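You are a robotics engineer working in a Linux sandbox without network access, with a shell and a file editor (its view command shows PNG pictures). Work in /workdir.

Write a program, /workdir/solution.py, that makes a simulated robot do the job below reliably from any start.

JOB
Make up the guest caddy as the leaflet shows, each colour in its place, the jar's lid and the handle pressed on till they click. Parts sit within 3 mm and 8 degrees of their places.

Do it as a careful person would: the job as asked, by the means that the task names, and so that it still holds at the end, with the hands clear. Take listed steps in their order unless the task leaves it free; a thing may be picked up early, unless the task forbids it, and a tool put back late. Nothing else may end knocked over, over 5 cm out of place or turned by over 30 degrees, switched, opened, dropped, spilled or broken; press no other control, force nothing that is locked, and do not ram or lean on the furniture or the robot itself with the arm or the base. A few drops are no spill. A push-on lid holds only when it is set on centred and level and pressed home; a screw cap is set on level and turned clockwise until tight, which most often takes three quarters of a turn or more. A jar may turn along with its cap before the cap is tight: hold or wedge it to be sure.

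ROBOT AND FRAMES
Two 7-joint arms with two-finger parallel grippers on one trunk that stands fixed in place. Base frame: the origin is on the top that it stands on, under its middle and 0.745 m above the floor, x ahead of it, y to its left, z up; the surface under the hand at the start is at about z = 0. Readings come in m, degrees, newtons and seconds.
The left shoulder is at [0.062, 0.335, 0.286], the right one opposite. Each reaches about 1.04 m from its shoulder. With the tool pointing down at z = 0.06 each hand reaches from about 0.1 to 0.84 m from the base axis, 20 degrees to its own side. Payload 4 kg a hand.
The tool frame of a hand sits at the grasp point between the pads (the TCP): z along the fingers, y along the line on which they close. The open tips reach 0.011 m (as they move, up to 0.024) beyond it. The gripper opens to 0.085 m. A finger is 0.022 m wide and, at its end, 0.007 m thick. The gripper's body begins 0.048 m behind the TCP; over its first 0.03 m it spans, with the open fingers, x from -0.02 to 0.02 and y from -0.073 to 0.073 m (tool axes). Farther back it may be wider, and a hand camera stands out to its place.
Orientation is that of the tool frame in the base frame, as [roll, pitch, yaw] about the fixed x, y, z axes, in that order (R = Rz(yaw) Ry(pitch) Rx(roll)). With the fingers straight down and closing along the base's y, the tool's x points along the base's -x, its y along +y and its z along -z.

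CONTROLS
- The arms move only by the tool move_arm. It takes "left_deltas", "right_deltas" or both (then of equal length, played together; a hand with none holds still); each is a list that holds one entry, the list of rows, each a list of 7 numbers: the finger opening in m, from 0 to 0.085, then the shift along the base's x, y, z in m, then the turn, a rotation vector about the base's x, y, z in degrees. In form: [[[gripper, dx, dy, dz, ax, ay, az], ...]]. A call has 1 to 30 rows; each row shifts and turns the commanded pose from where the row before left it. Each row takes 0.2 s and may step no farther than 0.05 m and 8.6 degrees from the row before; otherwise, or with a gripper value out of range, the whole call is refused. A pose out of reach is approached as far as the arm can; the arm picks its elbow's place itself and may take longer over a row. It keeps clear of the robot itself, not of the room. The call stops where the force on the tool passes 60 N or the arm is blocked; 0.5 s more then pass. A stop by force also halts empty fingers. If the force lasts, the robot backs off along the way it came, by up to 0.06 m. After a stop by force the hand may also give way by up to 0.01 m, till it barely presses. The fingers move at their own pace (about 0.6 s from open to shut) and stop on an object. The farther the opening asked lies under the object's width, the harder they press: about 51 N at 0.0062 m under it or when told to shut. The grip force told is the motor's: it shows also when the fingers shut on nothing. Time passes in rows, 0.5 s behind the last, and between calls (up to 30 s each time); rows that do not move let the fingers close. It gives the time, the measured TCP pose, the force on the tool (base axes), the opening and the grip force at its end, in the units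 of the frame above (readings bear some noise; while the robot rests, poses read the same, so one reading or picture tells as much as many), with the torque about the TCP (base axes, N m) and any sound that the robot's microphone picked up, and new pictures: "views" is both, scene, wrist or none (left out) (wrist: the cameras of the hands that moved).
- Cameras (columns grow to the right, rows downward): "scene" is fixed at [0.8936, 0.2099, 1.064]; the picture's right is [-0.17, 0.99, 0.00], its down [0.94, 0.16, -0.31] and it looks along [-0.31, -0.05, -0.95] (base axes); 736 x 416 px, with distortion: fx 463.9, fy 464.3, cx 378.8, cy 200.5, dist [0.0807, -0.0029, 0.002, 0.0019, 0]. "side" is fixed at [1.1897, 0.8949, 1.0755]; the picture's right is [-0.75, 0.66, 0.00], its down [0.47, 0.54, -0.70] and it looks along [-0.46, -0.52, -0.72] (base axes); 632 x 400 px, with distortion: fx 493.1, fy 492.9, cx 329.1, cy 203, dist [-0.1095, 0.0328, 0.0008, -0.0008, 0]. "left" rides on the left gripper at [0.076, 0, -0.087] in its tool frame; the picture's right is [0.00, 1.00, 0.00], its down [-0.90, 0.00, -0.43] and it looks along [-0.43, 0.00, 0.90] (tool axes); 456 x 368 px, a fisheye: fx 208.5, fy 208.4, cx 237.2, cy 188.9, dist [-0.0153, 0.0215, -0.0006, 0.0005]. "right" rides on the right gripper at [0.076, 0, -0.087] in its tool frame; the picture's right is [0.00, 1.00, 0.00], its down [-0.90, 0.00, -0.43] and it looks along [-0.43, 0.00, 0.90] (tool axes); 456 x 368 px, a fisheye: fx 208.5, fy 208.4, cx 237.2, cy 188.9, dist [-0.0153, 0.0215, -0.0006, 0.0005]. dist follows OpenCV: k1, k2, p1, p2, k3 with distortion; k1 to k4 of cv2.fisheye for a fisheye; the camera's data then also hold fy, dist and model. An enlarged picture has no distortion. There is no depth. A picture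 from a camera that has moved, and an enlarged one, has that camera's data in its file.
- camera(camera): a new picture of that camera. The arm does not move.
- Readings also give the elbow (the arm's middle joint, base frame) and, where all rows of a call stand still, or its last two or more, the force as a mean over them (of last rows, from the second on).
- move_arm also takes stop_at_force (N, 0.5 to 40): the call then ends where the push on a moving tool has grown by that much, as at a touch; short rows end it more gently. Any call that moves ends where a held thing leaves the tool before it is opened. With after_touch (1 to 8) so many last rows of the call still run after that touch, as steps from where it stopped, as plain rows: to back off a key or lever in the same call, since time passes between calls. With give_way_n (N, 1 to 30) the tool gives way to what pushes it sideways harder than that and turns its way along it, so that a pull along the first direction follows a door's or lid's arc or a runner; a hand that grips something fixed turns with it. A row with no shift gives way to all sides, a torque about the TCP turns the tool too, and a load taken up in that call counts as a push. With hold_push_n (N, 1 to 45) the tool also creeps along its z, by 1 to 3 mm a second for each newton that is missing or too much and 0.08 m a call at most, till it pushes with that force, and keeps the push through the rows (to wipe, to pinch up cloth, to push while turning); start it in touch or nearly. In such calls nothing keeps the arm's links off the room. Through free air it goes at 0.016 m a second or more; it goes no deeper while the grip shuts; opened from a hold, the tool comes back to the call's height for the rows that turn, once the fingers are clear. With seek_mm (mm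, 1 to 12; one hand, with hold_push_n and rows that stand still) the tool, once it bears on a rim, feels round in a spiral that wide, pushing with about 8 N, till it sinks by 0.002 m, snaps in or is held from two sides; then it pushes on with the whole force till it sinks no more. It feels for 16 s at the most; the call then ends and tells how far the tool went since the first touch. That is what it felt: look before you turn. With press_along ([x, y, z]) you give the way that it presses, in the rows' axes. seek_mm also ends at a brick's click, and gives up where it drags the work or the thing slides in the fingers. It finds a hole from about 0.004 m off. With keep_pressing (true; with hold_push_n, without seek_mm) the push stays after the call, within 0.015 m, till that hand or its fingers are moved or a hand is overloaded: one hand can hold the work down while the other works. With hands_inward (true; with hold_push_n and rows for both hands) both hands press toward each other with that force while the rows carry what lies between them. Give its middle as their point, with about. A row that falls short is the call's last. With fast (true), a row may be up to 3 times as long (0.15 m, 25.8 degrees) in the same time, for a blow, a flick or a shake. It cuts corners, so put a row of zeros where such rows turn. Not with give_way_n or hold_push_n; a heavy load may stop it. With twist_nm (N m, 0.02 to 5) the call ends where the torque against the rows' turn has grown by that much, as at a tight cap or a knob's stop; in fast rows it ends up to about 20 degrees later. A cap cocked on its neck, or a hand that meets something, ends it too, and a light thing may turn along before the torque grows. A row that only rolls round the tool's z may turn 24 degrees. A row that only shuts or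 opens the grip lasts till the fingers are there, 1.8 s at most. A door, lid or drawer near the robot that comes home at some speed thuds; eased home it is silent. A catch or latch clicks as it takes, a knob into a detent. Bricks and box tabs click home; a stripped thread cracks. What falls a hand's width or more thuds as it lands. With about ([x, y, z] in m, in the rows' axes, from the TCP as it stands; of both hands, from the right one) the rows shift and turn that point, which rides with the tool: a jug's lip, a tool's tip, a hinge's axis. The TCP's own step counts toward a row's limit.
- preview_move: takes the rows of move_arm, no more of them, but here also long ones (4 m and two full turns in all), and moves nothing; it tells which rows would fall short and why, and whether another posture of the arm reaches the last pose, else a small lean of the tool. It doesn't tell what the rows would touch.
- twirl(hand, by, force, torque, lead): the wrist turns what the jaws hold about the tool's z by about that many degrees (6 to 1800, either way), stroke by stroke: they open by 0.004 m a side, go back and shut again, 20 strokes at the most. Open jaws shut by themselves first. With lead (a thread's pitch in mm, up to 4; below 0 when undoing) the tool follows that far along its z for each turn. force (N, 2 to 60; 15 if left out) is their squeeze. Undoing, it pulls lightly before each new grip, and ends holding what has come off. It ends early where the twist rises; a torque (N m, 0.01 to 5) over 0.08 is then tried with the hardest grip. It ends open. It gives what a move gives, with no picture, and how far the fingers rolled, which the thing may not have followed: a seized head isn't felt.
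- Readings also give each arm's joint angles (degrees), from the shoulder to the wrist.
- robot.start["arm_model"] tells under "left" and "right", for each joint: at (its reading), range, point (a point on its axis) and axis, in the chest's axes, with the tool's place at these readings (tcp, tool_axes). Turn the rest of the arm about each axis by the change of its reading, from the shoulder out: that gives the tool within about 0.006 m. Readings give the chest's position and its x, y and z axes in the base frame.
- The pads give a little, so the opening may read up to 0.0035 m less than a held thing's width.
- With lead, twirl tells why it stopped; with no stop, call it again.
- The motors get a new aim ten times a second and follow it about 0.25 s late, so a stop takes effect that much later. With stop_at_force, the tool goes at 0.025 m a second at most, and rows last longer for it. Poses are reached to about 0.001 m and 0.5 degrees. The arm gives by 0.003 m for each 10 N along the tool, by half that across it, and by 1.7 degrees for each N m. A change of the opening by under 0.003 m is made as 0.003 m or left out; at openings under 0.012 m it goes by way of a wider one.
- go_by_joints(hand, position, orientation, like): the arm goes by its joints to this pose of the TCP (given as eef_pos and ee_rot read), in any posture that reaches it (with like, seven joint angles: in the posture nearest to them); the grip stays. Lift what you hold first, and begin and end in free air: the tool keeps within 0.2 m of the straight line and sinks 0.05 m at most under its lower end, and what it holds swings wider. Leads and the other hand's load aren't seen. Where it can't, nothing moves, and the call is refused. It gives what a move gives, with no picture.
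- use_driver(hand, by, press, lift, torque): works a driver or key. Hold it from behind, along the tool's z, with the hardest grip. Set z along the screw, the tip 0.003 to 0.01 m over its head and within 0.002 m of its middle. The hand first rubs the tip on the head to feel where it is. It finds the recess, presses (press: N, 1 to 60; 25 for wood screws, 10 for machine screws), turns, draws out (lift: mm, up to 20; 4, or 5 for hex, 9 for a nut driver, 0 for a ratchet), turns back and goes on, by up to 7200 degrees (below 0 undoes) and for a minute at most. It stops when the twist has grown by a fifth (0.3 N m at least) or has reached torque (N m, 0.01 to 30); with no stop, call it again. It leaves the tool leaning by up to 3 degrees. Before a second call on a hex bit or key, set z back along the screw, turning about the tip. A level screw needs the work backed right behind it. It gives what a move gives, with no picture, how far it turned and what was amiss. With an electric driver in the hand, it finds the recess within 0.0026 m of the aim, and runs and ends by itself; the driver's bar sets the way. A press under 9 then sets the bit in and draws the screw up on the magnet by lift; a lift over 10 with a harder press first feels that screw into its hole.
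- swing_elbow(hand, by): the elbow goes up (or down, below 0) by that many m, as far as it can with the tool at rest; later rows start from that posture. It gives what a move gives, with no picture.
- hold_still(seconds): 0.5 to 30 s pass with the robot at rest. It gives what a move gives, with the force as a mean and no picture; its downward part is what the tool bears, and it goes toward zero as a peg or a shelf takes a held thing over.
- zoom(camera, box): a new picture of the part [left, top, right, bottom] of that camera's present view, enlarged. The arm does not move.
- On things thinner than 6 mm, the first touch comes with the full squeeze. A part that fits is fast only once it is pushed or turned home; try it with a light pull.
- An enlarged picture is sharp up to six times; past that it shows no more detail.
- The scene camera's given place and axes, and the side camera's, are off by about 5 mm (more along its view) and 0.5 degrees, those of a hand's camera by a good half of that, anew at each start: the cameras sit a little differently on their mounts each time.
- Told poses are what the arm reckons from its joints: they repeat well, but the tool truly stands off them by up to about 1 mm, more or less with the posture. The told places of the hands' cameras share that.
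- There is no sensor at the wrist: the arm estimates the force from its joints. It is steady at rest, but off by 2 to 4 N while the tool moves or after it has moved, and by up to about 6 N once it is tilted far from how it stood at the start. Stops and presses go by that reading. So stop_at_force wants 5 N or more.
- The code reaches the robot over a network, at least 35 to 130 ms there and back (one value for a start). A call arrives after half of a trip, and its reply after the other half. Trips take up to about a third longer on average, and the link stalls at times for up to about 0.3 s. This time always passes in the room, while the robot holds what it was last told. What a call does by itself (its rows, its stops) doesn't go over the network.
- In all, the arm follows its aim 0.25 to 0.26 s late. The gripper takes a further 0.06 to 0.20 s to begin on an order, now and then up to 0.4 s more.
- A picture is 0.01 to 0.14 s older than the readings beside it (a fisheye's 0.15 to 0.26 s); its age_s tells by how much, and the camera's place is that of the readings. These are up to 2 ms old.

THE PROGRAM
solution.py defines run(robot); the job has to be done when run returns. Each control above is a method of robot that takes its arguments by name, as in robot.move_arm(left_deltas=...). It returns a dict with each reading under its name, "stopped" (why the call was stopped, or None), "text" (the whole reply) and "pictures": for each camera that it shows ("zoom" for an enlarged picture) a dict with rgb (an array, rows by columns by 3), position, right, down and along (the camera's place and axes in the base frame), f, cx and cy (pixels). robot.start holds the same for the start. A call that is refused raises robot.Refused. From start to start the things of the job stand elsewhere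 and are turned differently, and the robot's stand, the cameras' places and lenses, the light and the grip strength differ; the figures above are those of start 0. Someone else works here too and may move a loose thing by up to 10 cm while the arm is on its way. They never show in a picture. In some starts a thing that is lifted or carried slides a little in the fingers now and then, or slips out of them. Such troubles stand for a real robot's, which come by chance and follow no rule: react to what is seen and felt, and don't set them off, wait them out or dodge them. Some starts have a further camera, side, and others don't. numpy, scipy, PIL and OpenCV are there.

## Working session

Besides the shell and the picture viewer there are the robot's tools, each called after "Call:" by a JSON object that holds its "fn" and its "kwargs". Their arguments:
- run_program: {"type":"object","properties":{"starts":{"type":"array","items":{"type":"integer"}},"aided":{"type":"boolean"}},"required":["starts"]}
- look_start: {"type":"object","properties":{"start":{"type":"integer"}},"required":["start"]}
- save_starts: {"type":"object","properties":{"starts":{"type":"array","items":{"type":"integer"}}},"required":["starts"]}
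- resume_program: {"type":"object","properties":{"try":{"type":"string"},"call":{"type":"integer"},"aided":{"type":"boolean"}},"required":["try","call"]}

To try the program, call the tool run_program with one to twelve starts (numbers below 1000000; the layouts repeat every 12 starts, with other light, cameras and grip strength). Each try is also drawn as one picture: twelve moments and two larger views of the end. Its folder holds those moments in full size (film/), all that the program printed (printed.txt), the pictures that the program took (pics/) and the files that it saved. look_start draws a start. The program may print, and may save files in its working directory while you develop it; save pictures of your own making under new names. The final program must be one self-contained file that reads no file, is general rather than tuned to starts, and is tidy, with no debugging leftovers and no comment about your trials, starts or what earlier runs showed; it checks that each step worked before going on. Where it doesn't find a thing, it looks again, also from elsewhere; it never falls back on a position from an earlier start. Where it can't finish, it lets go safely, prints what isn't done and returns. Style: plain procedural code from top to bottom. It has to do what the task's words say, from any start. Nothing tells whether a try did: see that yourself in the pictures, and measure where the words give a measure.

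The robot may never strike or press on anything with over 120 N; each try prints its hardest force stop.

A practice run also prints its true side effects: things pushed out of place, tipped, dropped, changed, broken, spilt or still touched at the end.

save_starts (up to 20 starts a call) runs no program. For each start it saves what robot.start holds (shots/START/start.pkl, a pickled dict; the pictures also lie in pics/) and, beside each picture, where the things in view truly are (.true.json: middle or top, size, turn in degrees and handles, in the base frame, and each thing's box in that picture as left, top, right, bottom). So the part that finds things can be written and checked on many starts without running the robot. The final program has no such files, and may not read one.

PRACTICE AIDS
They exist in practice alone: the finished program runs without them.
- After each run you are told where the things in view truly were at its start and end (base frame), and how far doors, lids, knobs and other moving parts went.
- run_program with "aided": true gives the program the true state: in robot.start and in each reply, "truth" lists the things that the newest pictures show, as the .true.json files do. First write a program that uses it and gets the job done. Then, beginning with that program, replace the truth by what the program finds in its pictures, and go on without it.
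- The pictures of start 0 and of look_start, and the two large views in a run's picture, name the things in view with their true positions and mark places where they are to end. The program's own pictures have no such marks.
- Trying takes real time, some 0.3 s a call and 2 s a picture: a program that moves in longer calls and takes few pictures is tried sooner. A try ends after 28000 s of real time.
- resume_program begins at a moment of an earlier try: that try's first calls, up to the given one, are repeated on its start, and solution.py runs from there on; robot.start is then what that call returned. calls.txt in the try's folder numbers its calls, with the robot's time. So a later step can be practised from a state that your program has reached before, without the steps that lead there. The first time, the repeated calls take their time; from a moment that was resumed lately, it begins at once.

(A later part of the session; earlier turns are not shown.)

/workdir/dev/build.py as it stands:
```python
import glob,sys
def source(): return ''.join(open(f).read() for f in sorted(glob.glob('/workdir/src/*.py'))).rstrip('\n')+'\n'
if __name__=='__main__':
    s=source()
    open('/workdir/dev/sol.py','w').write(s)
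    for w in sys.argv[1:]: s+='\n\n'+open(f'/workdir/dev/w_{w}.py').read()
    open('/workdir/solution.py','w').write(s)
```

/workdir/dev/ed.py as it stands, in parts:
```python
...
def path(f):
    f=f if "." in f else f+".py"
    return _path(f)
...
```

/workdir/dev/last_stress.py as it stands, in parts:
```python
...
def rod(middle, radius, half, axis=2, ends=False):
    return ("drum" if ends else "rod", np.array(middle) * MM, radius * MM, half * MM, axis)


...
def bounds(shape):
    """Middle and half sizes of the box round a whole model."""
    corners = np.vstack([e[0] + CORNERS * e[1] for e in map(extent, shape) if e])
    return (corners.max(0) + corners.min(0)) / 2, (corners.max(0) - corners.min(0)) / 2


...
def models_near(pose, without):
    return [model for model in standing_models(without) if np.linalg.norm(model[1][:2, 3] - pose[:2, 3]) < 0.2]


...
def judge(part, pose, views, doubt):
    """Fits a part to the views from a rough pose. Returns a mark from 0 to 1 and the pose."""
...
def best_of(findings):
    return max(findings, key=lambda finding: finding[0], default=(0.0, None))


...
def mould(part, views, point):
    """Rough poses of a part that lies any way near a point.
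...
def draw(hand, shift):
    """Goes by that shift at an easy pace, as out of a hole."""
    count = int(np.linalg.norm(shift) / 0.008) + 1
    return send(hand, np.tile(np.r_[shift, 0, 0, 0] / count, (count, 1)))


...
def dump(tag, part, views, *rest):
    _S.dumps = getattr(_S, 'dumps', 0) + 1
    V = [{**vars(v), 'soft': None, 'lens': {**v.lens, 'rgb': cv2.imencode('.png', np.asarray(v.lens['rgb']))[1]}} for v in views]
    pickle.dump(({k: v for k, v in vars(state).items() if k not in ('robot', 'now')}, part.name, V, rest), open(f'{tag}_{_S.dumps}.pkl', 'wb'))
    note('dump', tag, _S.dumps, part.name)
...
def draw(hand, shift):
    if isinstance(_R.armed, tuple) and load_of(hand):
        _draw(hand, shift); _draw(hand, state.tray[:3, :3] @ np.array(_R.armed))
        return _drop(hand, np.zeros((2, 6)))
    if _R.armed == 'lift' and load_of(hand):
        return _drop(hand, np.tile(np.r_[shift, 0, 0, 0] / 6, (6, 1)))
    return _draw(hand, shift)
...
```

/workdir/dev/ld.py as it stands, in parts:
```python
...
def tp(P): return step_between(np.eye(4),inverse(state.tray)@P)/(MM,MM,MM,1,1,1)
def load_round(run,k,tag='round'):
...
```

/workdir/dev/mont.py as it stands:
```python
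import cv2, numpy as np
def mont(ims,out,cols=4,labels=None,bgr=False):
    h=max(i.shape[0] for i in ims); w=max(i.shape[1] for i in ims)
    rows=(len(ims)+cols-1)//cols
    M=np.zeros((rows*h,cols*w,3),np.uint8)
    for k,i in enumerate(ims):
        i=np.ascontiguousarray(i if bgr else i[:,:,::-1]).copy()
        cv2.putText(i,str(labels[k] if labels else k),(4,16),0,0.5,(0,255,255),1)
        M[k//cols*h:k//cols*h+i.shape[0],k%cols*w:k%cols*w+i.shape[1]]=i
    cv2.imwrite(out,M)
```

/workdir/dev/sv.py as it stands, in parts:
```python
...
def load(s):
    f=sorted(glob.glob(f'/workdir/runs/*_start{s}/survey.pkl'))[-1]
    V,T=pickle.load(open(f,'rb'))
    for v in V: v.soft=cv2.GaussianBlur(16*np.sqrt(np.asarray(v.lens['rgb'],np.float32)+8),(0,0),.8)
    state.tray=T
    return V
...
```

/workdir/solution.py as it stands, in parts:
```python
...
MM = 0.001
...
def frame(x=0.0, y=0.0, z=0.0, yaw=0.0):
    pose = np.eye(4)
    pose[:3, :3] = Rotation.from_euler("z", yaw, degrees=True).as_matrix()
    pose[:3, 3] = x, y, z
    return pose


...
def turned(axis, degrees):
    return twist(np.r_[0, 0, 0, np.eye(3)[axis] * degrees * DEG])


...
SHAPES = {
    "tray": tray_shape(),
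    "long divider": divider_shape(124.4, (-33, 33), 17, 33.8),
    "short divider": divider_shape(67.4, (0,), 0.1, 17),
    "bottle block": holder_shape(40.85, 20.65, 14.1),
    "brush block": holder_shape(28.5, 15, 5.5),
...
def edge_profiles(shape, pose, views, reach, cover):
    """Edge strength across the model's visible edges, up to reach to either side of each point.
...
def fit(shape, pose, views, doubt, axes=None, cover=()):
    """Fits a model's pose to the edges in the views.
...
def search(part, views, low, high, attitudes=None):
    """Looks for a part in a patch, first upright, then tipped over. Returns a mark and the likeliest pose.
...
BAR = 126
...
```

View /workdir/dev/a.png

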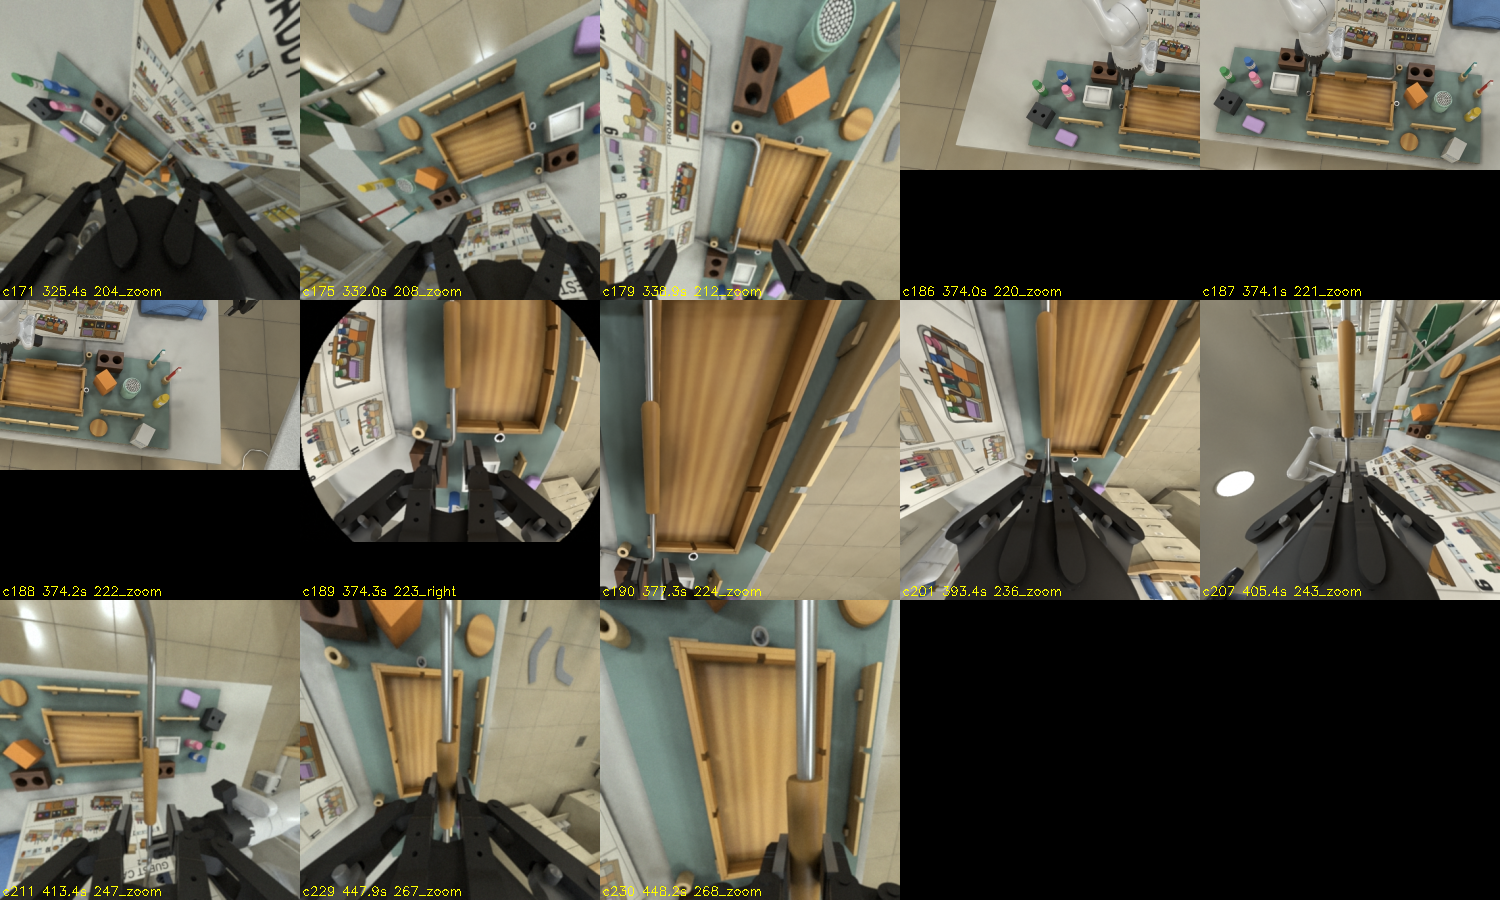

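```bash
cd /workdir/dev && python3 build.py log >/dev/null; cp final_047.py ../solution.py; cat > t43.py <<'EOF'
from ld import *
import re,os
cv2.setNumThreads(1)
rows=[]
for f in sorted(glob.glob('/workdir/runs/0[2-5]*/log.txt')):
    d=os.path.dirname(f); last=None; n=0
    for l in open(f):
        m=re.search(r'\[(\d+)\]\s+fit (\d+) measure_in_hand handle ([\d.]+)',l)
        if m and m[1]!=last and os.path.exists(f'{d}/fits/{int(m[2]):03d}.pkl') and n<(5 if '1063' in d or '048' in d else 1):
            rows.append((d,int(m[2]),float(m[3]))); last=m[1]; n+=1
data=[]
for d,k,s in rows:
    name,pose,v,doubt,axes,cover,T=pickle.load(open(f'{d}/fits/{k:03d}.pkl','rb'))
    data.append((os.path.basename(d),k,s,pose,v,axes,cover,T))
pickle.dump(data,open('hand_handles.pkl','wb')); print(len(data))
EOF
python3 t43.py; cat > t44.py <<'EOF'
from ld import *
cv2.setNumThreads(1)
H=SHAPES['handle']; LEGS=[H[1],H[4]]
def views_of(v):
    v=SimpleNamespace(**v); v.lens=dict(v.lens); v.lens['rgb']=cv2.imdecode(v.lens['rgb'],1); v.soft=cv2.GaussianBlur(16*np.sqrt(np.asarray(v.lens['rgb'],np.float32)+8),(0,0),.8); return v
def rolled(pose,r): return pose@frame(z=BAR*MM)@turned(1,r)@frame(z=-BAR*MM)
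def ev(pose,views,cover):
    p=edge_profiles(LEGS,pose,views,4*MM,[(H,pose),*cover])
    if not p: return 0,0,0
    s=p[2]; level=s/(s+10)
    return len(s),(level[:,14:27].max(1)-0.35).sum(),(level[:,14:27].max(1)-level.mean(1)-0.12).sum()
if __name__=='__main__':
  for d,k,s,pose,v,axes,cover,T in pickle.load(open('hand_handles.pkl','rb')):
    v=views_of(v); t=time.time()
    T,s2=max((fit(H,pose,[v],dd,axes,cover) for dd in ((3,2,3,7,3,1.5),(3,2,20,7,6,1.5))),key=lambda f:f[1])
    R=np.arange(-180,180,1.5); E=np.array([ev(rolled(T,r),[v],cover) for r in R])
    out=[]
    for c in (1,2):
        i=E[:,c].argmax(); far=np.abs(R-R[i])>6; j=np.flatnonzero(far)[E[far,c].argmax()]
        out.append(f'{R[i]:6.1f} {E[i,c]:5.1f} n{E[i,0]:3.0f} | 2nd {R[j]:6.1f} {E[j,c]:5.1f}')
    print(f'{d:14s}{k:4d} {s:.2f} {s2:.2f}',*out,round(time.time()-t,1),sep='   ',flush=True)
EOF
timeout 550 python3 t44.py
```

```text
73
025_start15    140 0.68 0.87     -1.5  11.5 n 29 | 2nd -180.0   0.0     -1.5   3.1 n 29 | 2nd  -99.0   0.1   1.3
025_start17    125 0.82 0.94     -3.0   7.8 n 25 | 2nd  -82.5   0.8      1.5   2.8 n 26 | 2nd  -82.5   2.6   1.2
025_start19    171 0.69 0.85     -1.5   9.4 n 29 | 2nd -180.0   0.0     -1.5   3.3 n 29 | 2nd  -69.0   0.1   0.9
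025_start20    310 0.77 0.87      0.0   6.1 n 20 | 2nd   79.5   1.5     -3.0   2.3 n 29 | 2nd   72.0   1.4   0.9
026_start18    152 0.79 0.84     -7.5  19.3 n 51 | 2nd    4.5   6.7     -9.0   7.4 n 49 | 2nd    4.5   5.4   0.9
026_start20    113 0.75 0.71      0.0   5.9 n 18 | 2nd   72.0   1.3     -1.5   2.3 n 26 | 2nd   72.0   1.2   1.0
026_start25    138 0.72 0.90     -3.0   8.3 n 26 | 2nd -180.0   0.0     -4.5   3.7 n 26 | 2nd -180.0   0.0   0.9
026_start26    109 0.78 0.83     -3.0   3.7 n 26 | 2nd -180.0   0.0    -79.5   2.0 n 17 | 2nd    3.0   1.1   0.9
027_start27    113 0.87 0.94      0.0  19.9 n 53 | 2nd   13.5   9.1      0.0   8.7 n 53 | 2nd   19.5   3.1   0.9
027_start28    128 0.87 0.94      0.0  19.1 n 51 | 2nd   12.0   8.3      0.0   8.6 n 51 | 2nd   18.0   3.8   1.0
028_start29    107 0.91 0.91      0.0  19.4 n 48 | 2nd   12.0   8.6      0.0   9.9 n 48 | 2nd   18.0   3.7   1.0
028_start30    123 0.85 0.89      0.0  17.1 n 55 | 2nd  -18.0   8.3      0.0   6.8 n 55 | 2nd  -18.0   3.1   0.9
028_start32    106 0.91 0.92      0.0  21.4 n 51 | 2nd  -10.5   7.2      0.0   9.6 n 51 | 2nd  -16.5   3.8   1.0
028_start33    118 0.89 0.94      0.0  19.6 n 53 | 2nd   13.5   8.1      0.0   7.6 n 53 | 2nd   19.5   3.1   0.9
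028_start34    107 0.88 0.88      0.0  19.1 n 50 | 2nd  -12.0   6.5      0.0   8.4 n 50 | 2nd  -10.5   2.6   0.9
029_start1008  168 0.86 0.93      0.0  17.7 n 48 | 2nd   12.0   6.4      0.0   8.4 n 48 | 2nd   18.0   1.9   0.9
029_start1009  170 0.88 0.94      0.0  20.4 n 53 | 2nd   13.5   9.3      0.0   8.9 n 53 | 2nd   18.0   4.1   0.9
029_start1011  145 0.87 0.88      0.0  18.7 n 52 | 2nd   13.5   6.5      0.0   8.6 n 52 | 2nd   13.5   3.2   0.9
029_start1012  159 0.89 0.91      0.0  13.0 n 45 | 2nd   19.5   5.6      0.0   5.7 n 45 | 2nd   19.5   3.2   0.9
029_start1013  118 0.89 0.89      0.0  17.9 n 49 | 2nd   10.5   6.4      0.0   7.8 n 49 | 2nd   72.0   2.2   1.0
029_start1014  155 0.85 0.89      0.0  14.9 n 49 | 2nd   16.5   9.6      0.0   5.8 n 49 | 2nd   16.5   3.0   0.6
029_start1015  119 0.62 0.63      1.5   8.1 n 45 | 2nd -180.0   0.0     -1.5   3.4 n 24 | 2nd   91.5   0.4   0.8
029_start1016  189 0.84 0.94      0.0  17.5 n 51 | 2nd  -12.0   6.4      0.0   6.9 n 51 | 2nd  -18.0   1.8   0.8
034_start1018  137 0.91 0.92      0.0  19.2 n 49 | 2nd   12.0   7.5      0.0   8.5 n 49 | 2nd   16.5   2.7   0.9
034_start1021  126 0.87 0.90      0.0  20.2 n 53 | 2nd  -12.0   8.1      0.0   9.5 n 53 | 2nd  -18.0   4.3   0.8
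034_start1022  162 0.81 0.90      0.0  15.3 n 48 | 2nd  -16.5   9.5      0.0   6.6 n 48 | 2nd  -16.5   2.8   0.9
034_start1023  265 0.90 0.90      0.0  18.8 n 47 | 2nd   12.0   7.7      0.0   8.8 n 47 | 2nd   18.0   4.5   0.9
034_start1024  161 0.89 0.91      0.0  12.7 n 45 | 2nd   13.5   4.3      0.0   5.1 n 45 | 2nd   13.5   2.3   0.8
035_start1027  183 0.90 0.94      0.0  19.7 n 51 | 2nd    7.5   7.0      0.0   8.7 n 51 | 2nd   12.0   3.6   1.3
035_start1028  239 0.89 0.91      0.0  19.9 n 53 | 2nd    7.5   7.6      0.0   9.1 n 53 | 2nd   13.5   2.2   0.9
035_start1029  164 0.88 0.90      0.0  15.7 n 50 | 2nd   16.5   6.4      0.0   6.8 n 50 | 2nd   16.5   2.4   0.8
035_start1030  400 0.89 0.92      0.0  21.3 n 52 | 2nd   -7.5  10.2      0.0   6.1 n 52 | 2nd   18.0   4.1   1.1
035_start1031  172 0.91 0.93      0.0  19.0 n 49 | 2nd   16.5   6.3      0.0   8.6 n 49 | 2nd   16.5   4.6   0.9
036_start37    147 0.90 0.91      0.0  20.4 n 52 | 2nd  -13.5   9.1      0.0   9.5 n 52 | 2nd  -12.0   3.9   0.9
036_start38    163 0.84 0.87      0.0  18.2 n 54 | 2nd   18.0   9.2      0.0   7.4 n 54 | 2nd   18.0   3.3   0.9
036_start39    133 0.83 0.89      0.0  18.4 n 48 | 2nd   15.0   7.0      0.0   8.3 n 48 | 2nd   19.5   3.2   1.0
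036_start40    144 0.88 0.94      0.0  17.5 n 48 | 2nd   18.0   6.9      0.0   7.7 n 48 | 2nd   18.0   3.0   0.9
036_start41    354 0.86 0.92      0.0  18.2 n 51 | 2nd   12.0   6.6      0.0   8.1 n 51 | 2nd   12.0   1.8   1.2
036_start42    146 0.90 0.90      0.0  19.4 n 51 | 2nd   12.0   8.8      0.0   9.7 n 51 | 2nd   12.0   3.3   1.1
036_start43    141 0.85 0.91      0.0  19.1 n 50 | 2nd   12.0   8.6      0.0   8.7 n 50 | 2nd   16.5   2.7   0.9
036_start44    149 0.90 0.93      0.0  19.1 n 47 | 2nd   12.0   7.4      0.0   9.0 n 47 | 2nd   18.0   3.4   1.0
036_start45    199 0.88 0.94      0.0  19.1 n 51 | 2nd   18.0   7.1      0.0   8.7 n 51 | 2nd   18.0   3.7   0.9
036_start46    148 0.83 0.91      0.0  17.7 n 49 | 2nd   10.5   6.4      0.0   7.4 n 49 | 2nd   16.5   3.2   0.9
036_start47    132 0.89 0.95      0.0  17.6 n 47 | 2nd   12.0   7.0      0.0   8.4 n 47 | 2nd   18.0   4.2   1.0
036_start48    133 0.92 0.94      0.0  20.2 n 48 | 2nd   13.5   8.5      0.0   9.7 n 48 | 2nd   19.5   5.3   1.1
038_start49    131 0.91 0.91      0.0  18.8 n 49 | 2nd   12.0   7.3      0.0   8.1 n 49 | 2nd   18.0   2.6   0.9
038_start50    145 0.77 0.82      0.0  15.0 n 49 | 2nd   16.5   8.6      0.0   6.2 n 49 | 2nd   16.5   3.3   0.9
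038_start51    137 0.82 0.88      0.0  20.2 n 53 | 2nd  -13.5   9.3      0.0   8.3 n 53 | 2nd  -19.5   3.7   0.9
038_start52    139 0.84 0.84      0.0  19.0 n 49 | 2nd   12.0   8.4      0.0   8.6 n 49 | 2nd   16.5   2.9   1.0
038_start53    134 0.86 0.86      0.0  15.4 n 47 | 2nd   73.5   4.3      0.0   6.5 n 47 | 2nd   73.5   2.1   1.0
038_start54    150 0.90 0.90      0.0  16.4 n 49 | 2nd   10.5   4.8      0.0   8.4 n 49 | 2nd   16.5   2.7   1.0
038_start55    139 0.83 0.95      0.0  18.4 n 46 | 2nd   10.5   7.4      0.0   8.8 n 46 | 2nd   16.5   3.1   0.9
038_start56    129 0.91 0.92      0.0  19.6 n 48 | 2nd   13.5   7.4      0.0   8.6 n 48 | 2nd   13.5   3.7   0.9
038_start57    143 0.90 0.91      0.0  19.1 n 51 | 2nd  -15.0   6.5      0.0   8.9 n 51 | 2nd  -15.0   3.7   1.0
038_start58    127 0.90 0.91      0.0  19.4 n 48 | 2nd  -15.0   7.0      0.0  10.2 n 48 | 2nd  -19.5   3.5   1.0
038_start59    127 0.89 0.93      0.0  18.4 n 49 | 2nd  -18.0   6.1      0.0   8.4 n 49 | 2nd  -18.0   3.3   1.0
038_start60    142 0.89 0.91      0.0  21.1 n 53 | 2nd    7.5   8.3      0.0   8.6 n 53 | 2nd   18.0   2.8   0.9
041_start1033  164 0.87 0.88      0.0  22.4 n 54 | 2nd   13.5   6.9      0.0   9.6 n 54 | 2nd   19.5   4.6   0.9
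041_start1035  211 0.91 0.91      0.0  17.1 n 46 | 2nd  -10.5   6.9      0.0   7.0 n 46 | 2nd  -16.5   3.4   0.9
041_start1036   66 0.90 0.90      0.0  16.1 n 47 | 2nd  -13.5   8.9      0.0   6.5 n 47 | 2nd   60.0   2.4   0.6
041_start1037  138 0.92 0.92      0.0  19.9 n 48 | 2nd   13.5   7.1      0.0  10.1 n 48 | 2nd   13.5   3.9   0.9
041_start1039  103 0.88 0.92      0.0  16.1 n 44 | 2nd  -15.0   6.2      0.0   6.4 n 44 | 2nd  -15.0   3.6   0.7
048_start72      5 0.86 0.91      0.0  19.4 n 49 | 2nd  -12.0  11.3      0.0   6.6 n 49 | 2nd  -12.0   6.0   0.5
048_start72     12 0.90 0.90      0.0  20.5 n 51 | 2nd  -13.5  11.4      0.0   7.3 n 51 | 2nd  -13.5   5.9   0.6
048_start72     19 0.85 0.97      0.0  19.0 n 48 | 2nd  -10.5  11.8      0.0   6.6 n 48 | 2nd  -10.5   5.8   0.6
050_start1056   12 0.79 0.93      0.0  17.6 n 50 | 2nd   18.0   8.6      0.0   7.7 n 50 | 2nd  -54.0   2.7   0.7
050_start1058   15 0.93 0.93      0.0  15.8 n 46 | 2nd  -13.5   9.1      0.0   3.9 n 46 | 2nd   -7.5   2.9   0.6
050_start1061   12 0.72 0.84      0.0  16.5 n 50 | 2nd   30.0   8.4      0.0   5.5 n 50 | 2nd   45.0   3.8   0.6
050_start1063    9 0.76 0.79      0.0  14.8 n 48 | 2nd   19.5   5.5      0.0   3.5 n 48 | 2nd  -52.5   2.7   0.6
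050_start1063   13 0.79 0.79    -15.0  10.4 n 53 | 2nd    1.5  10.4    -15.0   3.3 n 53 | 2nd   -3.0   2.7   0.5
050_start1063   20 0.81 0.85    -91.5   8.7 n 18 | 2nd    1.5   8.2      1.5   1.5 n 23 | 2nd -150.0   1.4   0.6
050_start1063   22 0.71 0.90    -91.5  11.3 n 28 | 2nd -154.5   9.5   -154.5   1.3 n 20 | 2nd  -45.0   1.3   0.6
050_start1063   34 0.63 0.63     31.5  12.9 n 46 | 2nd   22.5   6.6    -51.0   3.6 n 34 | 2nd   12.0   2.3   0.6
```

```bash
cd /workdir/dev && grep -H "dump round.*handle" ../runs/*/log.txt | sed 's/.*runs\///; s/\/log.txt.*round//' | awk '{print $1":"$2}' | tr '\n' ' '; cat > t45.py <<'EOF'
from t44 import *
from mont import mont
FAT=[rod((0,0,125.6),10.5,51,1),rod((0,0,125.8),5.5,135,1)]
def ev(pose,views,cover):
    p=edge_profiles(LEGS,pose,views,4*MM,[(FAT,pose),*cover])
    if not p: return 0,0,0
    s=p[2]; level=s/(s+10)
    return len(s),(level[:,14:27].max(1)-0.35).sum(),(level[:,14:27].max(1)-level.mean(1)-0.12).sum()
if __name__=='__main__':
  ims=[]
  for a in sys.argv[1:]:
    run,k=a.split(':'); part,views,(point,best)=load_round(run,int(k)); findings=[]
    shape=H; centre=frame(*bounds(shape)[0])
    for rough in mould(part, views, point) + ([best[1]] if best[0] > 0.4 else []):
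        findings.append(judge(part, rough, views, (7, 7, 9, 12, 12, 12)))
    m,T=best_of(findings); cover=models_near(T,part)
    R=np.arange(-180,180,1.5); E=np.array([ev(rolled(T,r),views,cover) for r in R]); out=[]
    for c in (1,2):
        i=E[:,c].argmax(); far=np.abs((R-R[i]+180)%360-180)>9; j=np.flatnonzero(far)[E[far,c].argmax()]
        out.append(f'{R[i]:6.1f} {E[i,c]:5.1f} n{E[i,0]:3.0f} | 2nd {R[j]:6.1f} {E[j,c]:5.1f} | at0 {E[120,c]:5.1f}')
    m2,T2=judge(part,rolled(T,R[E[:,1].argmax()]),views,(3,3,3,4,4,4))
    print(a,round(m,2),*out,round(m2,2),tp(T2),flush=True)
    ims+=[cv2.resize(dbg.draw(sol,v,[(H,T2)],1),(300,300)) for v in views]
  mont(ims,'a.png',6,[a[-6:] for a in sys.argv[1:] for _ in range(3)])
EOF
sed -i 's/^sol.note=.*/sol.note=lambda *a:None if "mould" in str(a[0]) else print(*a)/' ld.py
timeout 570 python3 t45.py 050_start1063:{1,2,3,4,6,7,8,9,10,11}
```

```text
026_start18:1 026_start18:2 026_start18:3 026_start18:4 026_start18:5 026_start18:6 029_start1010:3 029_start1014:6 029_start1015:3 029_start1015:4 034_start1019:5 034_start1020:22 034_start1020:23 034_start1020:24 034_start1020:25 034_start1025:13 041_start1039:2 048_start72:4 048_start72:5 050_start1063:1 050_start1063:2 050_start1063:3 050_start1063:4 050_start1063:5 050_start1063:6 050_start1063:7 050_start1063:8 050_start1063:9 050_start1063:10 050_start1063:11 050_start1063:12 050_start1063:13 050_start1063:14 050_start1063:15 050_start1063:16 050_start1063:1 0.82    0.0  67.1 n237 | 2nd  -10.5  41.5 | at0  67.1    0.0   0.4 n237 | 2nd -171.0  -1.9 | at0   0.4 0.83 [-125.21    0.39    1.17    5.32    0.01  179.9 ]
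050_start1063:2 0.79  145.5  75.3 n264 | 2nd  156.0  64.1 | at0  48.4  153.0  -5.2 n264 | 2nd   69.0  -5.5 | at0  -8.9 0.65 [-175.15  -17.35   -3.91   -2.51   57.38    0.16]
050_start1063:3 0.68  154.5  65.9 n234 | 2nd  144.0  56.6 | at0  30.7  154.5   3.2 n234 | 2nd  142.5   0.2 | at0  -8.9 0.0 [-232.87   -0.07   89.35 -153.13    6.36  -87.48]
050_start1063:4 0.67  -19.5  38.3 n190 | 2nd   -3.0  22.0 | at0  21.0  157.5  -6.9 n107 | 2nd  -19.5  -7.1 | at0  -7.6 0.66 [ 32.1   88.77 155.7   -2.39 165.    -2.32]
050_start1063:6 0.76    9.0  44.0 n171 | 2nd   -1.5  35.9 | at0  38.5  -79.5  -1.5 n118 | 2nd   -1.5  -1.6 | at0  -2.3 0.62 [ 61.21   7.99  29.7    9.39 -81.51  -7.19]
050_start1063:7 0.75  144.0  80.3 n246 | 2nd  154.5  64.8 | at0  28.5  148.5   4.4 n247 | 2nd  159.0  -3.0 | at0  -8.1 0.0 [-223.59    0.71   92.8  -159.16    4.86  -77.88]
050_start1063:8 0.84  165.0  78.7 n242 | 2nd  154.5  60.0 | at0  23.6  165.0   6.1 n242 | 2nd  175.5  -3.9 | at0  -9.2 0.0 [-237.17   -2.15   81.24 -151.03   -1.69  -96.17]
050_start1063:9 0.67    0.0  58.6 n254 | 2nd  -82.5  51.2 | at0  58.6   21.0  -3.6 n 79 | 2nd   75.0  -4.8 | at0  -7.0 0.68 [ 59.08 -10.68  24.82   4.02 -87.47  -1.97]
050_start1063:10 0.79  156.0  68.6 n242 | 2nd  145.5  56.4 | at0  20.2  157.5   4.0 n242 | 2nd  147.0  -0.3 | at0 -10.0 0.0 [-235.03    0.45   81.33  154.93    3.39   90.35]
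050_start1063:11 0.7   16.5 100.1 n263 | 2nd    6.0  78.9 | at0  66.1   10.5  -0.1 n221 | 2nd   -1.5  -1.5 | at0  -1.7 0.8 [   2.7    -1.03   53.28  137.27   -6.32 -113.41]
```

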